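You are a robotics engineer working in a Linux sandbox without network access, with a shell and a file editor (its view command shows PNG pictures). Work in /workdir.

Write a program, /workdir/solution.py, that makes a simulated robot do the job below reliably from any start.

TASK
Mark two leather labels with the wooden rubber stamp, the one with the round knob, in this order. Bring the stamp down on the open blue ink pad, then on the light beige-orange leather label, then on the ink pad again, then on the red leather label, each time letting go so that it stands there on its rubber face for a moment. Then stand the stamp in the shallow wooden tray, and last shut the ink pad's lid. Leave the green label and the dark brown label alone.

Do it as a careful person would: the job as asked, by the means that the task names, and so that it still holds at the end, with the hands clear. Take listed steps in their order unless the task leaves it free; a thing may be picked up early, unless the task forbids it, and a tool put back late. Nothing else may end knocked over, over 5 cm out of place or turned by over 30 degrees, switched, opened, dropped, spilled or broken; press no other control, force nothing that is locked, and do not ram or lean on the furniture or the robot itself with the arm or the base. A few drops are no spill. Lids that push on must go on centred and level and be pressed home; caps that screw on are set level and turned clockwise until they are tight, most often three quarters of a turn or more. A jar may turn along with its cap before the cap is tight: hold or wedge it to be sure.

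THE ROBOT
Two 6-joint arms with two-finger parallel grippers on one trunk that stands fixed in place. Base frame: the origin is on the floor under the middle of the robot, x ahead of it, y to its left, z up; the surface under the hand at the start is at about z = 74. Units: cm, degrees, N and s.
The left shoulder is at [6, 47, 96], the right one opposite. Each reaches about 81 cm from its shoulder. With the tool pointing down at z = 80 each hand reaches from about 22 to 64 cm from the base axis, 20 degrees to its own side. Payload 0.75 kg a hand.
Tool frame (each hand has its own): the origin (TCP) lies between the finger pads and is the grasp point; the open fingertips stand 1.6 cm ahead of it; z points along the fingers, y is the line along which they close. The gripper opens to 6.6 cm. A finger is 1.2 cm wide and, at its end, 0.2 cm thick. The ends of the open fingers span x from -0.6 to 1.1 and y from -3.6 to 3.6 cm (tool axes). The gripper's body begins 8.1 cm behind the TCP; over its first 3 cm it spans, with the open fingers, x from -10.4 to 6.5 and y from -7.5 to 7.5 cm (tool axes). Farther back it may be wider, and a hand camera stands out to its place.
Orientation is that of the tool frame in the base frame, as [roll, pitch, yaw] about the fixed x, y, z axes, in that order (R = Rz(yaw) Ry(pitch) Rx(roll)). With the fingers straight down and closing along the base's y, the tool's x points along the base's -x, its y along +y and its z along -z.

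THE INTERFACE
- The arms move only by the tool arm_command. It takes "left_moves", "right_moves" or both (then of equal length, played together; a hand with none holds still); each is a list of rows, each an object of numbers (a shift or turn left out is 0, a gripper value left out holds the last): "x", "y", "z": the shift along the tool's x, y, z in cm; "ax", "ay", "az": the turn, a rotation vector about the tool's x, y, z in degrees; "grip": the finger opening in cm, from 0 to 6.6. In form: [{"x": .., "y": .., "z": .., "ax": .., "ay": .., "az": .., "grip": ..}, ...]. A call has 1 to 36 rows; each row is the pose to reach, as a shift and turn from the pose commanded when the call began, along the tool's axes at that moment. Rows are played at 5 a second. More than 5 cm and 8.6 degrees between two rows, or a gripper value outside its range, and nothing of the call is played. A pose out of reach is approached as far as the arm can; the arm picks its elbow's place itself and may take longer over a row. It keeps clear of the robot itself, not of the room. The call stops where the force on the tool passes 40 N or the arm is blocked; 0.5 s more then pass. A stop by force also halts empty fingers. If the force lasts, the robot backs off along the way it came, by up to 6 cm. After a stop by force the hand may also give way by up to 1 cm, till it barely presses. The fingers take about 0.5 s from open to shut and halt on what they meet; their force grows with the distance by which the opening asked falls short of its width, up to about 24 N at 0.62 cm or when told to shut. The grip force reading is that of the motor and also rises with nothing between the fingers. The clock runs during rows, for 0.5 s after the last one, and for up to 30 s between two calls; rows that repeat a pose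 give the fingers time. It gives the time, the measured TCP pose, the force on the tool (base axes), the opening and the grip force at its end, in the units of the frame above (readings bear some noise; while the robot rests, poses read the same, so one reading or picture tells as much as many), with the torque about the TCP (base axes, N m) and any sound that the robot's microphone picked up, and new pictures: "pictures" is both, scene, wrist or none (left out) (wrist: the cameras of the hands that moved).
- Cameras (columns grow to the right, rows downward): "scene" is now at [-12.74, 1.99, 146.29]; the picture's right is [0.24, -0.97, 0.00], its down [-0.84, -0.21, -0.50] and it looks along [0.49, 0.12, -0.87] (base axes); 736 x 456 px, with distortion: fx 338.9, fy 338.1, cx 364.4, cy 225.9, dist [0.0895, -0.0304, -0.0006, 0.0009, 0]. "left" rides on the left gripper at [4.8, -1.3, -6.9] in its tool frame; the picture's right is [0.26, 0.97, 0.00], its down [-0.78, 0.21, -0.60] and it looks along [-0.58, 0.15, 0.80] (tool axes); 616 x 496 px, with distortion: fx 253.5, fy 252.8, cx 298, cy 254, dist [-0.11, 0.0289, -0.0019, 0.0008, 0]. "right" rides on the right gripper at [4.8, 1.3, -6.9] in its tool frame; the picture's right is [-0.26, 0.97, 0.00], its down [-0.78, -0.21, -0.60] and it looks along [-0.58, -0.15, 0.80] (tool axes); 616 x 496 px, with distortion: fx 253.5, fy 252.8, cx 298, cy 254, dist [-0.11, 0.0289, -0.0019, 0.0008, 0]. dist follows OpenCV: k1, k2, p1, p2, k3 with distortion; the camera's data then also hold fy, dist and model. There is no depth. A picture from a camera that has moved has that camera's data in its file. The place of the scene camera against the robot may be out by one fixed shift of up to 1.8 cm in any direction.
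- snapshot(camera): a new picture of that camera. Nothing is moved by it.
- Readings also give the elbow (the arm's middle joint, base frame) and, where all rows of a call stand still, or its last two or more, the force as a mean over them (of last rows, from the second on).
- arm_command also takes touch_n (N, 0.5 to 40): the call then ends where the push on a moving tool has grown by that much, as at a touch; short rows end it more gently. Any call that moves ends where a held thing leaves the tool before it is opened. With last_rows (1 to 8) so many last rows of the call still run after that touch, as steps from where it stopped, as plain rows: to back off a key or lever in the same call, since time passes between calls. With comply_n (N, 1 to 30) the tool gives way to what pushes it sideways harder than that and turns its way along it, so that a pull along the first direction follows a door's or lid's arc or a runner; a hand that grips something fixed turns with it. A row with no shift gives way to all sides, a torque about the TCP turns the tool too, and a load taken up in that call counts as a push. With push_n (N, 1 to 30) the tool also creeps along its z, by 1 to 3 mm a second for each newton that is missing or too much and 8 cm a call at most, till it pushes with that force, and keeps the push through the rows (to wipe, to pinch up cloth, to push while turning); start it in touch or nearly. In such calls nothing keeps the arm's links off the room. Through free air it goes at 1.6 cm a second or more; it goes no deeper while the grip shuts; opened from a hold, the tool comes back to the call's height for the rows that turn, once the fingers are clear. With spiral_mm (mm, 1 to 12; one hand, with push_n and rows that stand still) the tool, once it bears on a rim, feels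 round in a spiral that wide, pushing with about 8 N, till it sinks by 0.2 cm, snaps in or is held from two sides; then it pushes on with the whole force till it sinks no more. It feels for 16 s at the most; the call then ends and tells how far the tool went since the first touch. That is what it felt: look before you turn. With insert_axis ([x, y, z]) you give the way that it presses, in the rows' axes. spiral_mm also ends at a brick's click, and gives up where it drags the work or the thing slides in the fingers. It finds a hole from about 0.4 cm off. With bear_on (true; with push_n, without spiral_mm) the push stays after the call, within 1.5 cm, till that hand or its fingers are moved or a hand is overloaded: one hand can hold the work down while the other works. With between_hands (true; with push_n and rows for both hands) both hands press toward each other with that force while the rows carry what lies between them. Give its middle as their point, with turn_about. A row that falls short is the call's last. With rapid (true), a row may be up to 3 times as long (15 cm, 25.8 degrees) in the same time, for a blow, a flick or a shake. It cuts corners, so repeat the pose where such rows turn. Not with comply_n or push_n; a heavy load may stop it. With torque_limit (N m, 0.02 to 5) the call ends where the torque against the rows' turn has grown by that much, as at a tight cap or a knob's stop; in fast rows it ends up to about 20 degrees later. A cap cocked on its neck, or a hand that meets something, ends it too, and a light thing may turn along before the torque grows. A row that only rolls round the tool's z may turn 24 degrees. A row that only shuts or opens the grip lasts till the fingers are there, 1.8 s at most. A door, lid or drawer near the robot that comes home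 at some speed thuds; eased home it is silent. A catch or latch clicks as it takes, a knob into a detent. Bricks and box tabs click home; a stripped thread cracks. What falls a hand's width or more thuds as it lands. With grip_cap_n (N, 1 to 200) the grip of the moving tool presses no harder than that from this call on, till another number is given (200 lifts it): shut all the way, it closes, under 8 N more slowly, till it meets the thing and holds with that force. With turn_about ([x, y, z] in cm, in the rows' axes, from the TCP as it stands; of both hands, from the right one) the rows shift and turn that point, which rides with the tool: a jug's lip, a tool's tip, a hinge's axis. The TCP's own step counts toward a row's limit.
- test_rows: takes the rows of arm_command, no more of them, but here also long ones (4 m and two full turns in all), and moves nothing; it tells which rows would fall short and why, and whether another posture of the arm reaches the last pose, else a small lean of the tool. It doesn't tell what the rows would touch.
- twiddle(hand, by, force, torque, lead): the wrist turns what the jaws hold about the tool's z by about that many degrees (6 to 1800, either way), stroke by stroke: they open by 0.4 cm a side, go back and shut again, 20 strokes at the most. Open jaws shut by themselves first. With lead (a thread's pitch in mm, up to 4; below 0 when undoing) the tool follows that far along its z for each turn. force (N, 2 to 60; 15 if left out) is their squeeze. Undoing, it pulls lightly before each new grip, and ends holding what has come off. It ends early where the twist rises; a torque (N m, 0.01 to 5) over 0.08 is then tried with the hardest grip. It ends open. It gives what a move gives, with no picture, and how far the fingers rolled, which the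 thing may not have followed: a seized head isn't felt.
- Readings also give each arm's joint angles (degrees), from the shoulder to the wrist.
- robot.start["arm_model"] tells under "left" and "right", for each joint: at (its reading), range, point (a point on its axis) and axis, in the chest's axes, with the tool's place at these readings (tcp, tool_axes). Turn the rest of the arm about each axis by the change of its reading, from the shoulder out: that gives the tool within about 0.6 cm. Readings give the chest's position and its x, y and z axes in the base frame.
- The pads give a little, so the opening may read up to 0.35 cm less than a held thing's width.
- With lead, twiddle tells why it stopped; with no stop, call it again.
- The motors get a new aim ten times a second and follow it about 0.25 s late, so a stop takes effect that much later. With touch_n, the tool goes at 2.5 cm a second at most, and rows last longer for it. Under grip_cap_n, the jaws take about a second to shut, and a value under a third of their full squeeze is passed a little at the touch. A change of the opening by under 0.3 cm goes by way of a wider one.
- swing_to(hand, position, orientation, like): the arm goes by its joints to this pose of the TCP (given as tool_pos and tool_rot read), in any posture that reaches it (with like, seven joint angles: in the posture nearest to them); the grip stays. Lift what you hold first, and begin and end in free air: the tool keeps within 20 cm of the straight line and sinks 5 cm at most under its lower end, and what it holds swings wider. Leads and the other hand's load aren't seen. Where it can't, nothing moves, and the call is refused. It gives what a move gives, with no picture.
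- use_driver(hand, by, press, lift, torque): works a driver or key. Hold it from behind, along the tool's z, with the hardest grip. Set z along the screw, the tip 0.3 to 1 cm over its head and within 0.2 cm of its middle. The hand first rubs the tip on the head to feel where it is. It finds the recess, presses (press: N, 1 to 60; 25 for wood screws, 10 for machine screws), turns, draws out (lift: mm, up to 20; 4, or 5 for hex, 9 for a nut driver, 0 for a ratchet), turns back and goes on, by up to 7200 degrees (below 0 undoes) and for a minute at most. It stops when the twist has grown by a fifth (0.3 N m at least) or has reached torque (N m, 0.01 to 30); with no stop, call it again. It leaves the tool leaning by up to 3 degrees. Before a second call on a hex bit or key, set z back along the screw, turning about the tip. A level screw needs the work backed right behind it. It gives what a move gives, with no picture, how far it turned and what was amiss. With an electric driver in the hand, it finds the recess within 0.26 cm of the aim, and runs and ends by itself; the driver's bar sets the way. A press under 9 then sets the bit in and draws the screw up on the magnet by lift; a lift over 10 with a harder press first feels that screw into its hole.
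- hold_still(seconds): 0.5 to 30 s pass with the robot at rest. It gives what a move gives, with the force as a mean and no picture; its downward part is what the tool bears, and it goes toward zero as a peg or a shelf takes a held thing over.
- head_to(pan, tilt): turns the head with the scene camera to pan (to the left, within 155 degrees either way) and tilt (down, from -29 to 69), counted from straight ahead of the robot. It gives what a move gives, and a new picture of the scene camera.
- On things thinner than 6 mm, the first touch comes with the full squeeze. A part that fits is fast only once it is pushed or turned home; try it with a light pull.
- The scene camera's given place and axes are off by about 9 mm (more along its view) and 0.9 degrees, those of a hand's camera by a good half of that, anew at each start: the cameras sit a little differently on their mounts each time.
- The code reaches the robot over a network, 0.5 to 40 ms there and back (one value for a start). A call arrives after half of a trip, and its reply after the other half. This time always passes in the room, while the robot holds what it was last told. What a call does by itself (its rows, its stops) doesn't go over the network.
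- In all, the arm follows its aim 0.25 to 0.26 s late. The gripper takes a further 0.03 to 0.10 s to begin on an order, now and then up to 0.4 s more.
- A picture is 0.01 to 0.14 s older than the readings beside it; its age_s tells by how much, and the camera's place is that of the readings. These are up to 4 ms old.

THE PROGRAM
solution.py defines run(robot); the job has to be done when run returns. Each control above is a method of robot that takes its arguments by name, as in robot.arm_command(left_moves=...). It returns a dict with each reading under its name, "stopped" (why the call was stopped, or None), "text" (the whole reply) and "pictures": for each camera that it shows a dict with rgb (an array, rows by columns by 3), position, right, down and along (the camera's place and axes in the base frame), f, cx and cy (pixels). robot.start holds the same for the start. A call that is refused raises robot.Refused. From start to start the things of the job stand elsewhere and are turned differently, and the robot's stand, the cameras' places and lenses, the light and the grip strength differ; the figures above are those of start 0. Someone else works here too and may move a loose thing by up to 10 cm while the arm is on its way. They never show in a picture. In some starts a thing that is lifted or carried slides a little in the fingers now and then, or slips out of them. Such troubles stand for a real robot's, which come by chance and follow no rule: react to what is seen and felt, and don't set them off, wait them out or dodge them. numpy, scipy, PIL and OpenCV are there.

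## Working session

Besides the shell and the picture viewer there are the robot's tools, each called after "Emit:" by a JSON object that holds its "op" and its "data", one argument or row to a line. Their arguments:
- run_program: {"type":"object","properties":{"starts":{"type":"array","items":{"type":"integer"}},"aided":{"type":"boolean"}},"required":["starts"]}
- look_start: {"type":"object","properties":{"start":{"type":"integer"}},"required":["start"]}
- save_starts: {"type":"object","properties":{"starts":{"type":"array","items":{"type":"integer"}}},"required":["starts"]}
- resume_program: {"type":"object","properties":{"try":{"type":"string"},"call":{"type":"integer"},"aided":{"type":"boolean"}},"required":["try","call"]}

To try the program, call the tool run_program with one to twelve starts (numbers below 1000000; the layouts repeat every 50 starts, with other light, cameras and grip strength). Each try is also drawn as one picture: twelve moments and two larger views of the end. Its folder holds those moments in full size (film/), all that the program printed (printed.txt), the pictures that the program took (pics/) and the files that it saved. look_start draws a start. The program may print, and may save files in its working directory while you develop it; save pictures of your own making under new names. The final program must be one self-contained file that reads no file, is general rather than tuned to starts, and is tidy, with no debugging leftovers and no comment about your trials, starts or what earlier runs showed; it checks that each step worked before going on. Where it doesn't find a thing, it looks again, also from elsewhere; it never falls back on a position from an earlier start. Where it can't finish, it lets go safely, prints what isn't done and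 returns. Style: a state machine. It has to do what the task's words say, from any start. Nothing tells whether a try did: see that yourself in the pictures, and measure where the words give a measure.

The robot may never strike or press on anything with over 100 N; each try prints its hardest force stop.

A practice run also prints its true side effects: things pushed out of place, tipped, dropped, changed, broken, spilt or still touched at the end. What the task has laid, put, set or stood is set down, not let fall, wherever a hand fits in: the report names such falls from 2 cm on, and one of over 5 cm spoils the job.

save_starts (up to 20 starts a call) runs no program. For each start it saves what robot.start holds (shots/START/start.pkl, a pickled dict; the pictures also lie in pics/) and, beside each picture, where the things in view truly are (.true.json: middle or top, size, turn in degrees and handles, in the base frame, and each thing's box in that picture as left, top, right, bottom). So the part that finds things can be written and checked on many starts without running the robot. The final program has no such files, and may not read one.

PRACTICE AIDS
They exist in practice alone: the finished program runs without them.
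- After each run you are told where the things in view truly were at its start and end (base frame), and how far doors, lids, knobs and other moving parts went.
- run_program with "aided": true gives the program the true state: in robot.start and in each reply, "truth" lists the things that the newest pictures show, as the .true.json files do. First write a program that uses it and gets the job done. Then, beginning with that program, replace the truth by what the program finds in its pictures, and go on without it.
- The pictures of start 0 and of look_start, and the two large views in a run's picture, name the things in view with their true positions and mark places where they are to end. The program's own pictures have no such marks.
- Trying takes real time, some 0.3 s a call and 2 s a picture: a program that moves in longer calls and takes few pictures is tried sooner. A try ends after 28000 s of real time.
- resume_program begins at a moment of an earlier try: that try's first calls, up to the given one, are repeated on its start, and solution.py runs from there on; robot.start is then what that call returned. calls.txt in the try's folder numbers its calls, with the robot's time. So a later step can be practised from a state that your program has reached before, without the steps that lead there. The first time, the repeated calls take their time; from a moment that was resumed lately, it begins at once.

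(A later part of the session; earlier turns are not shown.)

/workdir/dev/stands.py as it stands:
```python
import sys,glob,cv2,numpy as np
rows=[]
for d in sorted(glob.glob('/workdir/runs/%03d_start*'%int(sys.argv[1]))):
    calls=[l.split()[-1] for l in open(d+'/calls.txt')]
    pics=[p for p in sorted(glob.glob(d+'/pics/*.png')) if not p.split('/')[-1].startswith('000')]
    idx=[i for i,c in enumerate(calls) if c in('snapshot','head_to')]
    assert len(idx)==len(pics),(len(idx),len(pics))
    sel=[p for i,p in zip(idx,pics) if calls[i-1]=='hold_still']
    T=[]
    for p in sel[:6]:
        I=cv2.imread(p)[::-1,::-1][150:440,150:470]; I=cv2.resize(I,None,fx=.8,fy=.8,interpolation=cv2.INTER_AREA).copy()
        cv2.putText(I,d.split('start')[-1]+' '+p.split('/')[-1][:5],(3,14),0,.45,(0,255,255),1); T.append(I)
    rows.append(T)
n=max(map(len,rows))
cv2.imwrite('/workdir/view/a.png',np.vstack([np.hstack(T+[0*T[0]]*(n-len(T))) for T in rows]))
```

Emit:
{"op": "run_program", "data": {
  "starts": [840000,840002,840004,840007,840009,840013,840015,840022,840024,840027,840034,840037]
}}

```text
start 840000: the program ran to its end; ended at 222 s after 181 calls; force stops 0; side effects: none; picture: runs/041_start840000/film.png
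truly, at the start (base frame, cm): rubber stamp middle [42.2, -3.4, 77.9], turned -69.0 degrees; ink pad middle [48.2, 6.6, 74.6], turned 4.0 degrees; leather label middle [53.4, 26.3, 74.2], turned -131.0 degrees; leather label middle [49.0, -14.0, 74.2], turned -112.0 degrees; label tray top [38.7, 26.0, 74.5], turned 106.0 degrees; ink pad lid middle [47.8, 12.3, 78.7], turned to 115.0 degrees (shut 0.0, open 115.0); label tray middle [38.7, 26.0, 74.7], turned 106.0 degrees; leather label middle [52.0, 36.2, 74.2], turned -90.0 degrees; row counter plus key middle [60.6, 26.5, 76.0], slid to -0.0 (shut 0.0, open 0.2); row counter clear key middle [60.6, 23.5, 76.0], slid to -0.0 (shut 0.0, open 0.2); leather label middle [36.0, 6.2, 74.2], turned -90.0 degrees; row counter middle [62.5, 25.2, 74.9], turned -90.0 degrees; pale yarn ball middle [64.0, 42.8, 78.0], turned -90.0 degrees; mobile phone middle [64.5, 12.7, 74.4], turned -73.0 degrees; pale yarn ball middle [73.4, 40.0, 78.0], turned -90.0 degrees; mottled yarn ball middle [66.3, 51.6, 78.3], turned -90.0 degrees
truly, at the end (base frame, cm): rubber stamp middle [39.7, 26.2, 78.4], turned 121.0 degrees; ink pad middle [48.2, 6.6, 74.6], turned 4.0 degrees; leather label middle [53.4, 26.3, 74.2], turned -131.0 degrees; leather label middle [49.0, -14.0, 74.2], turned -112.0 degrees; label tray top [38.7, 26.0, 74.5], turned 106.0 degrees; ink pad lid middle [48.2, 6.4, 75.5], turned to -0.0 degrees (shut 0.0, open 115.0); label tray middle [38.7, 26.0, 74.7], turned 106.0 degrees; stitch chart middle [43.4, 63.2, 74.0], its own corners [[35.5, 70.5, 74.0], [35.6, 55.9, 74.0], [51.4, 56.0, 74.0], [51.3, 70.6, 74.0]], 100% lying open; leather label middle [52.0, 36.2, 74.2], turned -90.0 degrees; crochet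 hook middle [44.5, 72.7, 75.4], turned -8.0 degrees; yarn scale tare button middle [58.8, -61.4, 75.9], slid to -0.0 (shut 0.0, open 0.2); pale yarn ball middle [64.0, 42.8, 78.0], turned -90.0 degrees; bead bowl middle [63.0, -39.0, 76.6], turned -90.0 degrees; yarn ball middle [44.5, 77.0, 78.8], turned -90.0 degrees; mottled yarn ball middle [66.3, 51.6, 78.3], turned -90.0 degrees; stoneware plate middle [44.7, 77.1, 75.3], turned -90.0 degrees
truly, parts that move: ink pad lid turns from 0 (shut) to 115 (open) degrees: 115 at the start, -0 to 115 on the way, -0 at the end; row counter plus key slides from 0 (shut) to 2 (open) mm: -0 at the start, -0 to -0 on the way, -0 at the end; row counter clear key slides from 0 (shut) to 2 (open) mm: -0 at the start, -0 to -0 on the way, -0 at the end; yarn scale tare button slides from 0 (shut) to 2 (open) mm: -0 at the start, -0 to -0 on the way, -0 at the end
The stamp stood on the pad.
The stamp stood on the beige label.
The stamp stood on the pad.
The stamp stood on the red label.
The stamp stood in the tray.
The ink pad's lid is shut.
The job is done.

start 840002: the program ran to its end; ended at 244 s after 185 calls; force stops 0; side effects: none; picture: runs/041_start840002/film.png
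truly, at the start (base frame, cm): rubber stamp middle [23.9, -19.7, 77.9], turned -91.0 degrees; ink pad middle [30.7, 3.0, 74.6], turned -86.0 degrees; leather label middle [35.1, 12.8, 74.2], turned 5.0 degrees; leather label middle [41.2, -16.9, 74.2], turned 17.0 degrees; label tray top [27.4, 30.0, 74.5], turned 89.0 degrees; ink pad lid middle [36.4, 3.4, 78.7], turned to 115.0 degrees (shut 0.0, open 115.0); row counter clear key middle [47.1, 20.3, 76.0], slid to -0.0 (shut 0.0, open 0.2); row counter plus key middle [47.1, 23.3, 76.0], slid to -0.0 (shut 0.0, open 0.2); care card middle [48.0, -5.0, 74.0], turned -103.0 degrees; row counter middle [49.0, 22.0, 74.9], turned -90.0 degrees; leather label middle [38.5, 33.0, 74.2], turned -90.0 degrees; label tray middle [27.4, 30.0, 74.7], turned 89.0 degrees; granny square middle [55.0, -23.0, 74.3], its own corners [[47.1, -20.0, 74.3], [52.0, -30.9, 74.3], [62.9, -26.0, 74.3], [58.0, -15.1, 74.3]], 100% lying open; mobile phone middle [51.0, 9.5, 74.4], turned -73.0 degrees; leather label middle [22.5, 3.0, 74.2], turned -90.0 degrees; crochet hook middle [66.0, 22.0, 82.4], turned 136.0 degrees
truly, at the end (base frame, cm): rubber stamp middle [28.4, 30.0, 78.4], turned 78.0 degrees; ink pad middle [30.7, 3.0, 74.6], turned -86.0 degrees; leather label middle [35.1, 12.8, 74.2], turned 5.0 degrees; leather label middle [41.2, -16.9, 74.2], turned 17.0 degrees; label tray top [27.4, 30.0, 74.5], turned 89.0 degrees; ink pad lid middle [30.5, 3.0, 75.5], turned to -0.0 degrees (shut 0.0, open 115.0); leather label middle [38.5, 33.0, 74.2], turned -90.0 degrees; label tray middle [27.4, 30.0, 74.7], turned 89.0 degrees; pale yarn ball middle [54.0, 42.8, 78.0], turned -90.0 degrees; stitch chart middle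 [33.4, 63.2, 74.0], its own corners [[25.5, 70.5, 74.0], [25.6, 55.9, 74.0], [41.4, 56.0, 74.0], [41.3, 70.6, 74.0]], 100% lying open; bead bowl middle [53.0, -39.0, 76.6], turned -90.0 degrees; yarn scale tare button middle [48.8, -61.4, 75.9], slid to -0.0 (shut 0.0, open 0.2); mottled yarn ball middle [56.3, 51.6, 78.3], turned -90.0 degrees; row counter plus key middle [47.1, 23.3, 76.0], slid to -0.0 (shut 0.0, open 0.2); crochet hook middle [34.5, 72.7, 75.4], turned -8.0 degrees; yarn scale middle [58.0, -57.0, 74.9], turned -97.0 degrees
truly, parts that move: ink pad lid turns from 0 (shut) to 115 (open) degrees: 115 at the start, -0 to 115 on the way, -0 at the end; row counter clear key slides from 0 (shut) to 2 (open) mm: -0 at the start, -0 to -0 on the way, -0 at the end; row counter plus key slides from 0 (shut) to 2 (open) mm: -0 at the start, -0 to -0 on the way, -0 at the end; yarn scale tare button slides from 0 (shut) to 2 (open) mm: -0 at the start, -0 to -0 on the way, -0 at the end
The stamp stood on the pad.
The stamp stood on the beige label.
The stamp stood on the pad.
The stamp stood on the red label.
The stamp stood in the tray.
The ink pad's lid is shut.
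The job is done.

start 840004: the program ran to its end; ended at 214 s after 161 calls; force stops 0; side effects: none; picture: runs/041_start840004/film.png
truly, at the start (base frame, cm): rubber stamp middle [29.9, -17.0, 77.9], turned -20.0 degrees; ink pad middle [32.4, 0.5, 74.6], turned -77.0 degrees; leather label middle [43.0, 19.0, 74.2], turned -90.0 degrees; leather label middle [44.9, -14.8, 74.2], turned 75.0 degrees; label tray top [32.7, 19.0, 74.5], turned -42.0 degrees; ink pad lid middle [38.0, 1.7, 78.7], turned to 115.0 degrees (shut 0.0, open 115.0); row counter plus key middle [50.6, 23.3, 76.0], slid to -0.0 (shut 0.0, open 0.2); row counter clear key middle [50.6, 20.3, 76.0], slid to -0.0 (shut 0.0, open 0.2); label tray middle [32.7, 19.0, 74.7], turned -42.0 degrees; leather label middle [42.0, 33.0, 74.2], turned -90.0 degrees; row counter middle [52.5, 22.0, 74.9], turned -90.0 degrees; mobile phone middle [54.5, 9.5, 74.4], turned -73.0 degrees; care card middle [51.5, -5.0, 74.0], turned -103.0 degrees; crochet hook middle [69.5, 22.0, 82.4], turned 136.0 degrees; pale yarn ball middle [59.0, 42.8, 78.0], turned -90.0 degrees; crochet hook middle [70.0, 25.5, 82.5], turned 9.0 degrees
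truly, at the end (base frame, cm): rubber stamp middle [32.8, 19.1, 78.4], turned -72.0 degrees; ink pad middle [32.4, 0.5, 74.6], turned -77.0 degrees; leather label middle [43.1, 18.9, 74.2], turned -90.0 degrees; leather label middle [44.9, -14.8, 74.2], turned 75.0 degrees; label tray top [32.7, 19.0, 74.5], turned -42.0 degrees; ink pad lid middle [32.2, 0.4, 75.5], turned to -0.0 degrees (shut 0.0, open 115.0); leather label middle [42.0, 33.0, 74.2], turned -90.0 degrees; stitch chart middle [38.5, 63.2, 74.0], its own corners [[30.5, 70.5, 74.0], [30.6, 55.9, 74.0], [46.4, 56.0, 74.0], [46.3, 70.6, 74.0]], 100% lying open; pale yarn ball middle [59.0, 42.8, 78.0], turned -90.0 degrees; bead bowl middle [58.0, -39.0, 76.6], turned -90.0 degrees; yarn scale tare button middle [53.8, -61.4, 75.9], slid to -0.0 (shut 0.0, open 0.2); mottled yarn ball middle [61.4, 51.6, 78.3], turned -90.0 degrees; crochet hook middle [39.5, 72.7, 75.4], turned -8.0 degrees; label tray middle [32.7, 19.0, 74.7], turned -42.0 degrees; row counter plus key middle [50.6, 23.3, 76.0], slid to -0.0 (shut 0.0, open 0.2); yarn ball middle [39.5, 77.0, 78.8], turned -90.0 degrees
truly, parts that move: ink pad lid turns from 0 (shut) to 115 (open) degrees: 115 at the start, -0 to 115 on the way, -0 at the end; row counter plus key slides from 0 (shut) to 2 (open) mm: -0 at the start, -0 to -0 on the way, -0 at the end; row counter clear key slides from 0 (shut) to 2 (open) mm: -0 at the start, -0 to -0 on the way, -0 at the end; yarn scale tare button slides from 0 (shut) to 2 (open) mm: -0 at the start, -0 to -0 on the way, -0 at the end
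The stamp stood on the pad.
The stamp stood on the beige label.
The stamp stood on the pad.
The stamp stood on the red label.
The stamp stood in the tray.
The ink pad's lid is shut.
The job is done.

start 840007: the program ran to its end; ended at 183 s after 156 calls; force stops 0; side effects: none; picture: runs/041_start840007/film.png
truly, at the start (base frame, cm): rubber stamp middle [44.8, -9.8, 77.9], turned 170.0 degrees; ink pad middle [38.2, 14.9, 74.6], turned -99.0 degrees; leather label middle [43.0, 25.9, 74.2], turned -90.0 degrees; leather label middle [33.9, -5.8, 74.2], turned -157.0 degrees; label tray top [32.9, 28.6, 74.5], turned 8.0 degrees; ink pad lid middle [43.8, 14.1, 78.7], turned to 115.0 degrees (shut 0.0, open 115.0); label tray middle [32.9, 28.6, 74.7], turned 8.0 degrees; row counter clear key middle [50.6, 27.2, 76.0], slid to -0.0 (shut 0.0, open 0.2); row counter plus key middle [50.6, 30.2, 76.0], slid to -0.0 (shut 0.0, open 0.2); leather label middle [42.0, 39.9, 74.2], turned -90.0 degrees; leather label middle [26.0, 9.9, 74.2], turned -90.0 degrees; row counter middle [52.5, 28.9, 74.9], turned -90.0 degrees; care card middle [51.5, 1.9, 74.0], turned -103.0 degrees; pale yarn ball middle [54.0, 42.8, 78.0], turned -90.0 degrees; mobile phone middle [54.5, 16.4, 74.4], turned -73.0 degrees; pale yarn ball middle [63.4, 40.0, 78.0], turned -90.0 degrees
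truly, at the end (base frame, cm): rubber stamp middle [32.5, 28.9, 78.4], turned -161.0 degrees; ink pad middle [38.2, 14.9, 74.6], turned -98.0 degrees; leather label middle [43.0, 25.9, 74.2], turned -90.0 degrees; leather label middle [33.9, -5.8, 74.2], turned -157.0 degrees; label tray top [32.9, 28.6, 74.5], turned 8.0 degrees; ink pad lid middle [38.0, 14.9, 75.5], turned to -0.0 degrees (shut 0.0, open 115.0); leather label middle [42.0, 39.9, 74.2], turned -90.0 degrees; pale yarn ball middle [54.0, 42.8, 78.0], turned -90.0 degrees; label tray middle [32.9, 28.6, 74.7], turned 8.0 degrees; stitch chart middle [33.4, 63.2, 74.0], its own corners [[25.5, 70.5, 74.0], [25.6, 55.9, 74.0], [41.4, 56.0, 74.0], [41.3, 70.6, 74.0]], 100% lying open; mottled yarn ball middle [56.3, 51.6, 78.3], turned -90.0 degrees; bead bowl middle [53.0, -39.0, 76.6], turned -90.0 degrees; yarn scale tare button middle [48.8, -61.4, 75.9], slid to -0.0 (shut 0.0, open 0.2); row counter plus key middle [50.6, 30.2, 76.0], slid to -0.0 (shut 0.0, open 0.2); row counter clear key middle [50.6, 27.2, 76.0], slid to -0.0 (shut 0.0, open 0.2); row counter middle [52.5, 28.9, 74.9], turned -90.0 degrees
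truly, parts that move: ink pad lid turns from 0 (shut) to 115 (open) degrees: 115 at the start, -0 to 115 on the way, -0 at the end; row counter clear key slides from 0 (shut) to 2 (open) mm: -0 at the start, -0 to -0 on the way, -0 at the end; row counter plus key slides from 0 (shut) to 2 (open) mm: -0 at the start, -0 to -0 on the way, -0 at the end; yarn scale tare button slides from 0 (shut) to 2 (open) mm: -0 at the start, -0 to -0 on the way, -0 at the end
The stamp stood on the pad.
The stamp stood on the beige label.
The stamp stood on the pad.
The stamp stood on the red label.
The stamp stood in the tray.
The ink pad's lid is shut.
The job is done.

start 840009: the program ran to its end; ended at 221 s after 172 calls; force stops 0; side effects: none; picture: runs/041_start840009/film.png
truly, at the start (base frame, cm): rubber stamp middle [46.7, -15.4, 77.9], turned -26.0 degrees; ink pad middle [46.4, 4.4, 74.6], turned -108.0 degrees; leather label middle [44.6, 22.9, 74.2], turned -142.0 degrees; leather label middle [44.1, -21.3, 74.2], turned -9.0 degrees; label tray top [34.0, 14.8, 74.5], turned 92.0 degrees; ink pad lid middle [51.8, 2.6, 78.7], turned to 115.0 degrees (shut 0.0, open 115.0); label tray middle [34.0, 14.8, 74.7], turned 92.0 degrees; leather label middle [36.0, 1.9, 74.2], turned -90.0 degrees; leather label middle [52.0, 31.9, 74.2], turned -90.0 degrees; row counter clear key middle [60.6, 19.2, 76.0], slid to -0.0 (shut 0.0, open 0.2); row counter plus key middle [60.6, 22.2, 76.0], slid to -0.0 (shut 0.0, open 0.2); care card middle [61.5, -6.1, 74.0], turned -103.0 degrees; row counter middle [62.5, 20.9, 74.9], turned -90.0 degrees
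truly, at the end (base frame, cm): rubber stamp middle [34.1, 14.8, 78.4], turned -83.0 degrees; ink pad middle [46.4, 4.4, 74.6], turned -108.0 degrees; leather label middle [44.6, 22.9, 74.2], turned -142.0 degrees; leather label middle [44.1, -21.3, 74.2], turned -9.0 degrees; label tray top [34.0, 14.8, 74.5], turned 92.0 degrees; ink pad lid middle [46.2, 4.4, 75.5], turned to -0.0 degrees (shut 0.0, open 115.0); stitch chart middle [43.5, 58.2, 74.0], its own corners [[35.5, 65.5, 74.0], [35.6, 50.9, 74.0], [51.4, 51.0, 74.0], [51.3, 65.6, 74.0]], 100% lying open; leather label middle [52.0, 31.9, 74.2], turned -90.0 degrees; crochet hook middle [44.5, 67.7, 75.4], turned -8.0 degrees; yarn ball middle [44.5, 71.9, 78.8], turned -90.0 degrees; stoneware plate middle [44.7, 72.1, 75.3], turned -90.0 degrees; pale yarn ball middle [64.0, 37.8, 78.0], turned -90.0 degrees; bead bowl middle [63.0, -44.0, 76.6], turned -90.0 degrees; mottled yarn ball middle [66.4, 46.6, 78.3], turned -90.0 degrees; label tray middle [34.0, 14.8, 74.7], turned 92.0 degrees; yarn scale tare button middle [58.8, -66.4, 75.9], slid to -0.0 (shut 0.0, open 0.2)
truly, parts that move: ink pad lid turns from 0 (shut) to 115 (open) degrees: 115 at the start, -0 to 115 on the way, -0 at the end; row counter clear key slides from 0 (shut) to 2 (open) mm: -0 at the start, -0 to -0 on the way, -0 at the end; row counter plus key slides from 0 (shut) to 2 (open) mm: -0 at the start, -0 to -0 on the way, -0 at the end; yarn scale tare button slides from 0 (shut) to 2 (open) mm: -0 at the start, -0 to -0 on the way, -0 at the end
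The stamp stood on the pad.
The stamp stood on the beige label.
The stamp stood on the pad.
The stamp stood on the red label.
The stamp stood in the tray.
The ink pad's lid is shut.
The job is done.

start 840013: the program ran to its end; ended at 207 s after 157 calls; force stops 0; side effects: none; picture: runs/041_start840013/film.png
truly, at the start (base frame, cm): rubber stamp middle [28.4, -5.9, 77.9], turned 19.0 degrees; ink pad middle [36.0, 6.3, 74.6], turned -5.0 degrees; leather label middle [45.3, 25.3, 74.2], turned 117.0 degrees; leather label middle [43.7, -9.2, 74.2], turned 113.0 degrees; label tray top [33.8, 23.5, 74.5], turned 2.0 degrees; ink pad lid middle [36.5, 12.0, 78.7], turned to 115.0 degrees (shut 0.0, open 115.0); leather label middle [26.6, 3.0, 74.2], turned -90.0 degrees; label tray middle [33.8, 23.5, 74.7], turned 2.0 degrees; care card middle [52.1, -5.0, 74.0], turned -103.0 degrees; row counter clear key middle [51.2, 20.3, 76.0], slid to -0.0 (shut 0.0, open 0.2); row counter plus key middle [51.2, 23.3, 76.0], slid to -0.0 (shut 0.0, open 0.2); leather label middle [42.6, 33.0, 74.2], turned -90.0 degrees; row counter middle [53.1, 22.0, 74.9], turned -90.0 degrees; mobile phone middle [55.1, 9.5, 74.4], turned -73.0 degrees; crochet hook middle [70.1, 22.0, 82.4], turned 136.0 degrees; granny square middle [60.0, -23.0, 74.3], its own corners [[52.1, -20.0, 74.3], [57.0, -30.9, 74.3], [67.9, -26.1, 74.3], [63.0, -15.1, 74.3]], 100% lying open
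truly, at the end (base frame, cm): rubber stamp middle [34.0, 23.6, 78.4], turned -38.0 degrees; ink pad middle [36.0, 6.3, 74.6], turned -5.0 degrees; leather label middle [45.3, 25.3, 74.2], turned 117.0 degrees; leather label middle [43.7, -9.2, 74.2], turned 113.0 degrees; label tray top [33.8, 23.5, 74.5], turned 2.0 degrees; ink pad lid middle [36.0, 6.1, 75.5], turned to -0.0 degrees (shut 0.0, open 115.0); leather label middle [42.6, 33.0, 74.2], turned -90.0 degrees; stitch chart middle [38.5, 63.2, 74.0], its own corners [[30.5, 70.5, 74.0], [30.6, 55.9, 74.0], [46.4, 56.0, 74.0], [46.3, 70.6, 74.0]], 100% lying open; label tray middle [33.8, 23.5, 74.7], turned 2.0 degrees; pale yarn ball middle [59.0, 42.8, 78.0], turned -90.0 degrees; bead bowl middle [58.0, -39.0, 76.6], turned -90.0 degrees; yarn scale tare button middle [53.8, -61.4, 75.9], slid to -0.0 (shut 0.0, open 0.2); mottled yarn ball middle [61.4, 51.6, 78.3], turned -90.0 degrees; crochet hook middle [39.5, 72.7, 75.4], turned -8.0 degrees; yarn ball middle [39.5, 77.0, 78.8], turned -90.0 degrees; row counter plus key middle [51.2, 23.3, 76.0], slid to -0.0 (shut 0.0, open 0.2)
truly, parts that move: ink pad lid turns from 0 (shut) to 115 (open) degrees: 115 at the start, -0 to 115 on the way, -0 at the end; row counter clear key slides from 0 (shut) to 2 (open) mm: -0 at the start, -0 to -0 on the way, -0 at the end; row counter plus key slides from 0 (shut) to 2 (open) mm: -0 at the start, -0 to -0 on the way, -0 at the end; yarn scale tare button slides from 0 (shut) to 2 (open) mm: -0 at the start, -0 to -0 on the way, -0 at the end
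The stamp stood on the pad.
The stamp stood on the beige label.
The stamp stood on the pad.
The stamp stood on the red label.
The stamp stood in the tray.
The ink pad's lid is shut.
The job is done.

start 840015: the program ran to its end; ended at 212 s after 162 calls; force stops 0; side effects: none; picture: runs/041_start840015/film.png
truly, at the start (base frame, cm): rubber stamp middle [34.5, -21.4, 77.9], turned -103.0 degrees; ink pad middle [39.5, 5.3, 74.6], turned -8.0 degrees; leather label middle [48.3, 23.3, 74.2], turned -161.0 degrees; leather label middle [42.3, -21.2, 74.2], turned -75.0 degrees; label tray top [33.0, 19.8, 74.5], turned 112.0 degrees; ink pad lid middle [40.3, 10.9, 78.7], turned to 115.0 degrees (shut 0.0, open 115.0); label tray middle [33.0, 19.8, 74.7], turned 112.0 degrees; leather label middle [31.0, 5.0, 74.2], turned -90.0 degrees; row counter clear key middle [55.6, 22.3, 76.0], slid to -0.0 (shut 0.0, open 0.2); row counter plus key middle [55.6, 25.3, 76.0], slid to -0.0 (shut 0.0, open 0.2); leather label middle [47.0, 35.0, 74.2], turned -90.0 degrees; row counter middle [57.5, 24.0, 74.9], turned -90.0 degrees; care card middle [56.5, -3.0, 74.0], turned -103.0 degrees; pale yarn ball middle [59.0, 37.8, 78.0], turned -90.0 degrees; mobile phone middle [59.5, 11.5, 74.4], turned -73.0 degrees; granny square middle [60.0, -28.0, 74.3], its own corners [[52.1, -25.0, 74.3], [57.0, -35.9, 74.3], [67.9, -31.1, 74.3], [63.0, -20.1, 74.3]], 100% lying open
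truly, at the end (base frame, cm): rubber stamp middle [32.3, 19.6, 78.4], turned -54.0 degrees; ink pad middle [39.5, 5.3, 74.6], turned -8.0 degrees; leather label middle [48.3, 23.3, 74.2], turned -161.0 degrees; leather label middle [42.3, -21.2, 74.2], turned -75.0 degrees; label tray top [33.0, 19.8, 74.5], turned 112.0 degrees; ink pad lid middle [39.5, 5.1, 75.5], turned to -0.0 degrees (shut 0.0, open 115.0); stitch chart middle [38.5, 58.2, 74.0], its own corners [[30.5, 65.5, 74.0], [30.6, 50.9, 74.0], [46.4, 51.0, 74.0], [46.3, 65.6, 74.0]], 100% lying open; leather label middle [47.0, 35.0, 74.2], turned -90.0 degrees; crochet hook middle [39.5, 67.7, 75.4], turned -8.0 degrees; bead bowl middle [58.0, -44.0, 76.6], turned -90.0 degrees; yarn ball middle [39.5, 72.0, 78.8], turned -90.0 degrees; pale yarn ball middle [59.0, 37.8, 78.0], turned -90.0 degrees; label tray middle [33.0, 19.8, 74.7], turned 112.0 degrees; mottled yarn ball middle [61.4, 46.6, 78.3], turned -90.0 degrees; stoneware plate middle [39.7, 72.1, 75.3], turned -90.0 degrees; yarn scale tare button middle [53.8, -66.4, 75.9], slid to -0.0 (shut 0.0, open 0.2)
truly, parts that move: ink pad lid turns from 0 (shut) to 115 (open) degrees: 115 at the start, -0 to 115 on the way, -0 at the end; row counter clear key slides from 0 (shut) to 2 (open) mm: -0 at the start, -0 to -0 on the way, -0 at the end; row counter plus key slides from 0 (shut) to 2 (open) mm: -0 at the start, -0 to -0 on the way, -0 at the end; yarn scale tare button slides from 0 (shut) to 2 (open) mm: -0 at the start, -0 to -0 on the way, -0 at the end
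The stamp stood on the pad.
The stamp stood on the beige label.
The stamp stood on the pad.
The stamp stood on the red label.
The stamp stood in the tray.
The ink pad's lid is shut.
The job is done.

start 840022: the program ran to its end; ended at 182 s after 162 calls; force stops 0; side effects: none; picture: runs/041_start840022/film.png
truly, at the start (base frame, cm): rubber stamp middle [36.8, -5.7, 77.9], turned 60.0 degrees; ink pad middle [35.4, 19.1, 74.6], turned -15.0 degrees; leather label middle [48.6, 28.4, 74.2], turned 149.0 degrees; leather label middle [39.3, 3.8, 74.2], turned 106.0 degrees; label tray top [31.5, 31.5, 74.5], turned -171.0 degrees; ink pad lid middle [36.9, 24.6, 78.7], turned to 115.0 degrees (shut 0.0, open 115.0); label tray middle [31.5, 31.5, 74.7], turned -171.0 degrees; leather label middle [31.0, 11.2, 74.2], turned -90.0 degrees; leather label middle [47.0, 41.2, 74.2], turned -90.0 degrees; row counter plus key middle [55.6, 31.5, 76.0], slid to -0.0 (shut 0.0, open 0.2); row counter clear key middle [55.6, 28.5, 76.0], slid to -0.0 (shut 0.0, open 0.2); row counter middle [57.5, 30.2, 74.9], turned -90.0 degrees; pale yarn ball middle [59.0, 47.8, 78.0], turned -90.0 degrees; care card middle [56.5, 3.2, 74.0], turned -103.0 degrees; mobile phone middle [59.5, 17.7, 74.4], turned -73.0 degrees
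truly, at the end (base frame, cm): rubber stamp middle [31.6, 31.4, 78.4], turned 164.0 degrees; ink pad middle [35.4, 19.1, 74.6], turned -15.0 degrees; leather label middle [48.6, 28.4, 74.2], turned 148.0 degrees; leather label middle [39.3, 3.8, 74.2], turned 106.0 degrees; label tray top [31.5, 31.5, 74.5], turned -171.0 degrees; ink pad lid middle [35.4, 18.8, 75.5], turned to -0.0 degrees (shut 0.0, open 115.0); label tray middle [31.5, 31.5, 74.7], turned -171.0 degrees; leather label middle [47.0, 41.2, 74.2], turned -90.0 degrees; yarn scale tare button middle [53.8, -56.4, 75.9], slid to -0.0 (shut 0.0, open 0.2); pale yarn ball middle [59.0, 47.8, 78.0], turned -90.0 degrees; stitch chart middle [38.4, 68.2, 74.0], its own corners [[30.5, 75.5, 74.0], [30.6, 60.9, 74.0], [46.4, 61.0, 74.0], [46.3, 75.6, 74.0]], 100% lying open; row counter plus key middle [55.6, 31.5, 76.0], slid to -0.0 (shut 0.0, open 0.2); bead bowl middle [58.0, -34.0, 76.6], turned -90.0 degrees; row counter clear key middle [55.6, 28.5, 76.0], slid to -0.0 (shut 0.0, open 0.2); mottled yarn ball middle [61.3, 56.6, 78.3], turned -90.0 degrees; row counter middle [57.5, 30.2, 74.9], turned -90.0 degrees
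truly, parts that move: ink pad lid turns from 0 (shut) to 115 (open) degrees: 115 at the start, -0 to 115 on the way, -0 at the end; row counter plus key slides from 0 (shut) to 2 (open) mm: -0 at the start, -0 to -0 on the way, -0 at the end; row counter clear key slides from 0 (shut) to 2 (open) mm: -0 at the start, -0 to -0 on the way, -0 at the end; yarn scale tare button slides from 0 (shut) to 2 (open) mm: -0 at the start, -0 to -0 on the way, -0 at the end
The stamp stood on the pad.
The stamp stood on the beige label.
The stamp stood on the pad.
The stamp stood on the red label.
The stamp stood in the tray.
The ink pad's lid is shut.
The job is done.

start 840024: the program ran to its end; ended at 219 s after 170 calls; force stops 0; side effects: none; picture: runs/041_start840024/film.png
truly, at the start (base frame, cm): rubber stamp middle [37.7, -8.8, 77.9], turned 178.0 degrees; ink pad middle [39.1, 5.6, 74.6], turned -90.0 degrees; leather label middle [45.4, 22.6, 74.2], turned 174.0 degrees; leather label middle [34.2, -25.0, 74.2], turned -45.0 degrees; label tray top [29.6, 18.9, 74.5], turned -170.0 degrees; ink pad lid middle [44.8, 5.6, 78.7], turned to 115.0 degrees (shut 0.0, open 115.0); care card middle [53.3, -10.0, 74.0], turned -103.0 degrees; leather label middle [27.8, -2.0, 74.2], turned -90.0 degrees; label tray middle [29.6, 18.9, 74.7], turned -170.0 degrees; mobile phone middle [56.3, 4.5, 74.4], turned -73.0 degrees; granny square middle [60.0, -28.0, 74.3], its own corners [[52.1, -25.0, 74.3], [57.0, -35.9, 74.3], [67.9, -31.0, 74.3], [63.0, -20.1, 74.3]], 100% lying open; row counter clear key middle [52.4, 15.3, 76.0], slid to -0.0 (shut 0.0, open 0.2); leather label middle [43.8, 28.0, 74.2], turned -90.0 degrees; row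 counter plus key middle [52.4, 18.3, 76.0], slid to -0.0 (shut 0.0, open 0.2); row counter middle [54.3, 17.0, 74.9], turned -90.0 degrees; bead bowl middle [58.0, -44.0, 76.6], turned -90.0 degrees
truly, at the end (base frame, cm): rubber stamp middle [29.7, 18.8, 78.4], turned -4.0 degrees; ink pad middle [39.1, 5.6, 74.6], turned -89.0 degrees; leather label middle [45.4, 22.6, 74.2], turned 174.0 degrees; leather label middle [34.2, -25.0, 74.2], turned -45.0 degrees; label tray top [29.6, 18.9, 74.5], turned -170.0 degrees; ink pad lid middle [38.9, 5.6, 75.5], turned to -0.0 degrees (shut 0.0, open 115.0); stitch chart middle [38.4, 58.2, 74.0], its own corners [[30.5, 65.5, 74.0], [30.6, 50.9, 74.0], [46.4, 51.0, 74.0], [46.3, 65.6, 74.0]], 100% lying open; leather label middle [43.8, 28.0, 74.2], turned -90.0 degrees; crochet hook middle [39.5, 67.7, 75.4], turned -8.0 degrees; bead bowl middle [58.0, -44.0, 76.6], turned -90.0 degrees; pale yarn ball middle [59.0, 37.8, 78.0], turned -90.0 degrees; yarn ball middle [39.5, 72.0, 78.8], turned -90.0 degrees; mottled yarn ball middle [61.3, 46.6, 78.3], turned -90.0 degrees; stoneware plate middle [39.7, 72.1, 75.3], turned -90.0 degrees; label tray middle [29.6, 18.9, 74.7], turned -170.0 degrees; yarn scale tare button middle [53.8, -66.4, 75.9], slid to -0.0 (shut 0.0, open 0.2)
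truly, parts that move: ink pad lid turns from 0 (shut) to 115 (open) degrees: 115 at the start, -0 to 115 on the way, -0 at the end; row counter clear key slides from 0 (shut) to 2 (open) mm: -0 at the start, -0 to -0 on the way, -0 at the end; row counter plus key slides from 0 (shut) to 2 (open) mm: -0 at the start, -0 to -0 on the way, -0 at the end; yarn scale tare button slides from 0 (shut) to 2 (open) mm: -0 at the start, -0 to -0 on the way, -0 at the end
The stamp stood on the pad.
The stamp stood on the beige label.
The stamp stood on the pad.
The stamp stood on the red label.
The stamp stood in the tray.
The ink pad's lid is shut.
The job is done.

start 840027: the program ran to its end; ended at 220 s after 173 calls; force stops 0; side effects: none; picture: runs/041_start840027/film.png
truly, at the start (base frame, cm): rubber stamp middle [31.6, -18.9, 77.9], turned 164.0 degrees; ink pad middle [45.7, 2.2, 74.6], turned 84.0 degrees; leather label middle [48.7, 22.5, 74.2], turned 137.0 degrees; leather label middle [62.1, -13.7, 74.2], turned 175.0 degrees; label tray top [35.0, 24.4, 74.5], turned -55.0 degrees; ink pad lid middle [40.0, 2.8, 78.7], turned to 115.0 degrees (shut 0.0, open 115.0); label tray middle [35.0, 24.4, 74.7], turned -55.0 degrees; leather label middle [31.0, 3.1, 74.2], turned -90.0 degrees; row counter clear key middle [55.6, 20.4, 76.0], slid to -0.0 (shut 0.0, open 0.2); row counter plus key middle [55.6, 23.4, 76.0], slid to -0.0 (shut 0.0, open 0.2); leather label middle [47.0, 33.1, 74.2], turned -90.0 degrees; row counter middle [57.5, 22.1, 74.9], turned -90.0 degrees; mobile phone middle [59.5, 9.6, 74.4], turned -73.0 degrees; care card middle [56.5, -4.9, 74.0], turned -103.0 degrees; pale yarn ball middle [59.0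, 37.8, 78.0], turned -90.0 degrees; crochet hook middle [74.5, 22.1, 82.4], turned 136.0 degrees
truly, at the end (base frame, cm): rubber stamp middle [35.9, 24.8, 78.4], turned 140.0 degrees; ink pad middle [45.7, 2.2, 74.6], turned 84.0 degrees; leather label middle [48.6, 22.6, 74.2], turned 137.0 degrees; leather label middle [62.1, -13.7, 74.2], turned 175.0 degrees; label tray top [35.0, 24.4, 74.5], turned -55.0 degrees; ink pad lid middle [46.0, 2.2, 75.5], turned to -0.0 degrees (shut 0.0, open 115.0); stitch chart middle [38.4, 58.2, 74.0], its own corners [[30.5, 65.5, 74.0], [30.6, 50.9, 74.0], [46.4, 51.0, 74.0], [46.3, 65.6, 74.0]], 100% lying open; leather label middle [47.0, 33.1, 74.2], turned -90.0 degrees; crochet hook middle [39.5, 67.7, 75.4], turned -8.0 degrees; label tray middle [35.0, 24.4, 74.7], turned -55.0 degrees; yarn ball middle [39.5, 72.0, 78.8], turned -90.0 degrees; bead bowl middle [58.0, -44.0, 76.6], turned -90.0 degrees; pale yarn ball middle [59.0, 37.8, 78.0], turned -90.0 degrees; mottled yarn ball middle [61.3, 46.6, 78.3], turned -90.0 degrees; stoneware plate middle [39.7, 72.1, 75.3], turned -90.0 degrees; yarn scale tare button middle [53.8, -66.4, 75.9], slid to -0.0 (shut 0.0, open 0.2)
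truly, parts that move: ink pad lid turns from 0 (shut) to 115 (open) degrees: 115 at the start, -0 to 115 on the way, -0 at the end; row counter clear key slides from 0 (shut) to 2 (open) mm: -0 at the start, -0 to -0 on the way, -0 at the end; row counter plus key slides from 0 (shut) to 2 (open) mm: -0 at the start, -0 to -0 on the way, -0 at the end; yarn scale tare button slides from 0 (shut) to 2 (open) mm: -0 at the start, -0 to -0 on the way, -0 at the end; winder zero key slides from 0 (shut) to 2 (open) mm: -0 at the start, -0 to -0 on the way, -0 at the end; press ram slides from 0 (shut) to 50 (open) mm: -0 at the start, -0 to -0 on the way, -0 at the end; winder crank turns from 0 (shut) to 360 (open) degrees: -0 at the start, -0 to -0 on the way, -0 at the end
The stamp stood on the pad.
The stamp stood on the beige label.
The stamp stood on the pad.
The stamp stood on the red label.
The stamp stood in the tray.
The ink pad's lid is shut.
The job is done.

start 840034: the program ran to its end; ended at 237 s after 179 calls; force stops 0; side effects: none; picture: runs/041_start840034/film.png
truly, at the start (base frame, cm): rubber stamp middle [34.3, -5.0, 77.9], turned -112.0 degrees; ink pad middle [39.4, 8.8, 74.6], turned -43.0 degrees; leather label middle [46.4, 18.6, 74.2], turned 18.0 degrees; leather label middle [59.4, -12.2, 74.2], turned -15.0 degrees; label tray top [29.8, 28.0, 74.5], turned -63.0 degrees; ink pad lid middle [43.3, 13.0, 78.7], turned to 115.0 degrees (shut 0.0, open 115.0); label tray middle [29.8, 28.0, 74.7], turned -63.0 degrees; leather label middle [31.0, 5.8, 74.2], turned -90.0 degrees; leather label middle [47.0, 35.8, 74.2], turned -90.0 degrees; row counter plus key middle [55.6, 26.1, 76.0], slid to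 -0.0 (shut 0.0, open 0.2); row counter clear key middle [55.6, 23.1, 76.0], slid to -0.0 (shut 0.0, open 0.2); row counter middle [57.5, 24.8, 74.9], turned -90.0 degrees; care card middle [56.5, -2.2, 74.0], turned -103.0 degrees; pale yarn ball middle [59.0, 42.8, 78.0], turned -90.0 degrees; mobile phone middle [59.5, 12.3, 74.4], turned -73.0 degrees; granny square middle [60.0, -23.0, 74.3], its own corners [[52.1, -20.0, 74.3], [57.0, -30.9, 74.3], [67.9, -26.0, 74.3], [63.0, -15.1, 74.3]], 100% lying open
truly, at the end (base frame, cm): rubber stamp middle [28.8, 27.3, 78.4], turned 103.0 degrees; ink pad middle [39.4, 8.8, 74.6], turned -43.0 degrees; leather label middle [46.4, 18.6, 74.2], turned 18.0 degrees; leather label middle [59.4, -12.2, 74.2], turned -15.0 degrees; label tray top [29.8, 28.0, 74.5], turned -63.0 degrees; ink pad lid middle [39.3, 8.6, 75.5], turned to -0.0 degrees (shut 0.0, open 115.0); leather label middle [47.0, 35.8, 74.2], turned -90.0 degrees; label tray middle [29.8, 28.0, 74.7], turned -63.0 degrees; stitch chart middle [38.4, 63.2, 74.0], its own corners [[30.5, 70.5, 74.0], [30.6, 55.9, 74.0], [46.4, 56.0, 74.0], [46.3, 70.6, 74.0]], 100% lying open; pale yarn ball middle [59.0, 42.8, 78.0], turned -90.0 degrees; bead bowl middle [58.0, -39.0, 76.6], turned -90.0 degrees; yarn scale tare button middle [53.8, -61.4, 75.9], slid to -0.0 (shut 0.0, open 0.2); mottled yarn ball middle [61.3, 51.6, 78.3], turned -90.0 degrees; crochet hook middle [39.5, 72.7, 75.4], turned -8.0 degrees; yarn ball middle [39.5, 77.0, 78.8], turned -90.0 degrees; row counter plus key middle [55.6, 26.1, 76.0], slid to -0.0 (shut 0.0, open 0.2)
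truly, parts that move: ink pad lid turns from 0 (shut) to 115 (open) degrees: 115 at the start, -0 to 115 on the way, -0 at the end; row counter plus key slides from 0 (shut) to 2 (open) mm: -0 at the start, -0 to -0 on the way, -0 at the end; row counter clear key slides from 0 (shut) to 2 (open) mm: -0 at the start, -0 to -0 on the way, -0 at the end; yarn scale tare button slides from 0 (shut) to 2 (open) mm: -0 at the start, -0 to -0 on the way, -0 at the end; press ram slides from 0 (shut) to 50 (open) mm: -0 at the start, -0 to -0 on the way, -0 at the end
The stamp stood on the pad.
The stamp stood on the beige label.
The stamp stood on the pad.
The stamp stood on the red label.
The stamp stood in the tray.
The ink pad's lid is shut.
The job is done.

start 840037: the program ran to its end; ended at 228 s after 175 calls; force stops 0; side effects: none; picture: runs/041_start840037/film.png
truly, at the start (base frame, cm): rubber stamp middle [29.3, -12.7, 77.9], turned -112.0 degrees; ink pad middle [31.0, -1.3, 74.6], turned -54.0 degrees; leather label middle [31.6, 15.2, 74.2], turned 168.0 degrees; leather label middle [38.9, -14.9, 74.2], turned -164.0 degrees; label tray top [27.0, 27.5, 74.5], turned -117.0 degrees; ink pad lid middle [35.6, 2.0, 78.7], turned to 115.0 degrees (shut 0.0, open 115.0); row counter clear key middle [45.0, 20.3, 76.0], slid to -0.0 (shut 0.0, open 0.2); row counter plus key middle [45.0, 23.3, 76.0], slid to -0.0 (shut 0.0, open 0.2); row counter middle [46.9, 22.0, 74.9], turned -90.0 degrees; care card middle [45.9, -5.0, 74.0], turned -103.0 degrees; mobile phone middle [48.9, 9.5, 74.4], turned -73.0 degrees; label tray middle [27.0, 27.5, 74.7], turned -117.0 degrees; leather label middle [36.4, 33.0, 74.2], turned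 -90.0 degrees; crochet hook middle [63.9, 22.0, 82.4], turned 136.0 degrees; crochet hook middle [64.4, 25.5, 82.5], turned 9.0 degrees; granny square middle [55.0, -23.0, 74.3], its own corners [[47.1, -20.0, 74.3], [52.0, -30.9, 74.3], [62.9, -26.1, 74.3], [58.0, -15.1, 74.3]], 100% lying open
truly, at the end (base frame, cm): rubber stamp middle [26.8, 27.5, 78.4], turned 13.0 degrees; ink pad middle [31.0, -1.3, 74.6], turned -54.0 degrees; leather label middle [31.7, 15.1, 74.2], turned 168.0 degrees; leather label middle [38.9, -14.9, 74.2], turned -164.0 degrees; label tray top [27.0, 27.5, 74.5], turned -117.0 degrees; ink pad lid middle [30.8, -1.5, 75.5], turned to -0.0 degrees (shut 0.0, open 115.0); leather label middle [36.4, 33.0, 74.2], turned -90.0 degrees; stitch chart middle [33.5, 63.2, 74.0], its own corners [[25.5, 70.5, 74.0], [25.6, 55.9, 74.0], [41.4, 56.0, 74.0], [41.3, 70.6, 74.0]], 100% lying open; pale yarn ball middle [54.0, 42.8, 78.0], turned -90.0 degrees; label tray middle [27.0, 27.5, 74.7], turned -117.0 degrees; bead bowl middle [53.0, -39.0, 76.6], turned -90.0 degrees; mottled yarn ball middle [56.4, 51.6, 78.3], turned -90.0 degrees; yarn scale tare button middle [48.8, -61.4, 75.9], slid to -0.0 (shut 0.0, open 0.2); row counter plus key middle [45.0, 23.3, 76.0], slid to -0.0 (shut 0.0, open 0.2); crochet hook middle [34.5, 72.7, 75.4], turned -8.0 degrees; yarn scale middle [58.0, -57.0, 74.9], turned -97.0 degrees
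truly, parts that move: ink pad lid turns from 0 (shut) to 115 (open) degrees: 115 at the start, -0 to 115 on the way, -0 at the end; row counter clear key slides from 0 (shut) to 2 (open) mm: -0 at the start, -0 to -0 on the way, -0 at the end; row counter plus key slides from 0 (shut) to 2 (open) mm: -0 at the start, -0 to -0 on the way, -0 at the end; yarn scale tare button slides from 0 (shut) to 2 (open) mm: -0 at the start, -0 to -0 on the way, -0 at the end
The stamp stood on the pad.
The stamp stood on the beige label.
The stamp stood on the pad.
The stamp stood on the red label.
The stamp stood in the tray.
The ink pad's lid is shut.
The job is done.
```

```bash
cd /workdir && python dev/stands.py 41; cmp solution.py runs/041_start840037/solution.py && echo same
```

```text
same
```

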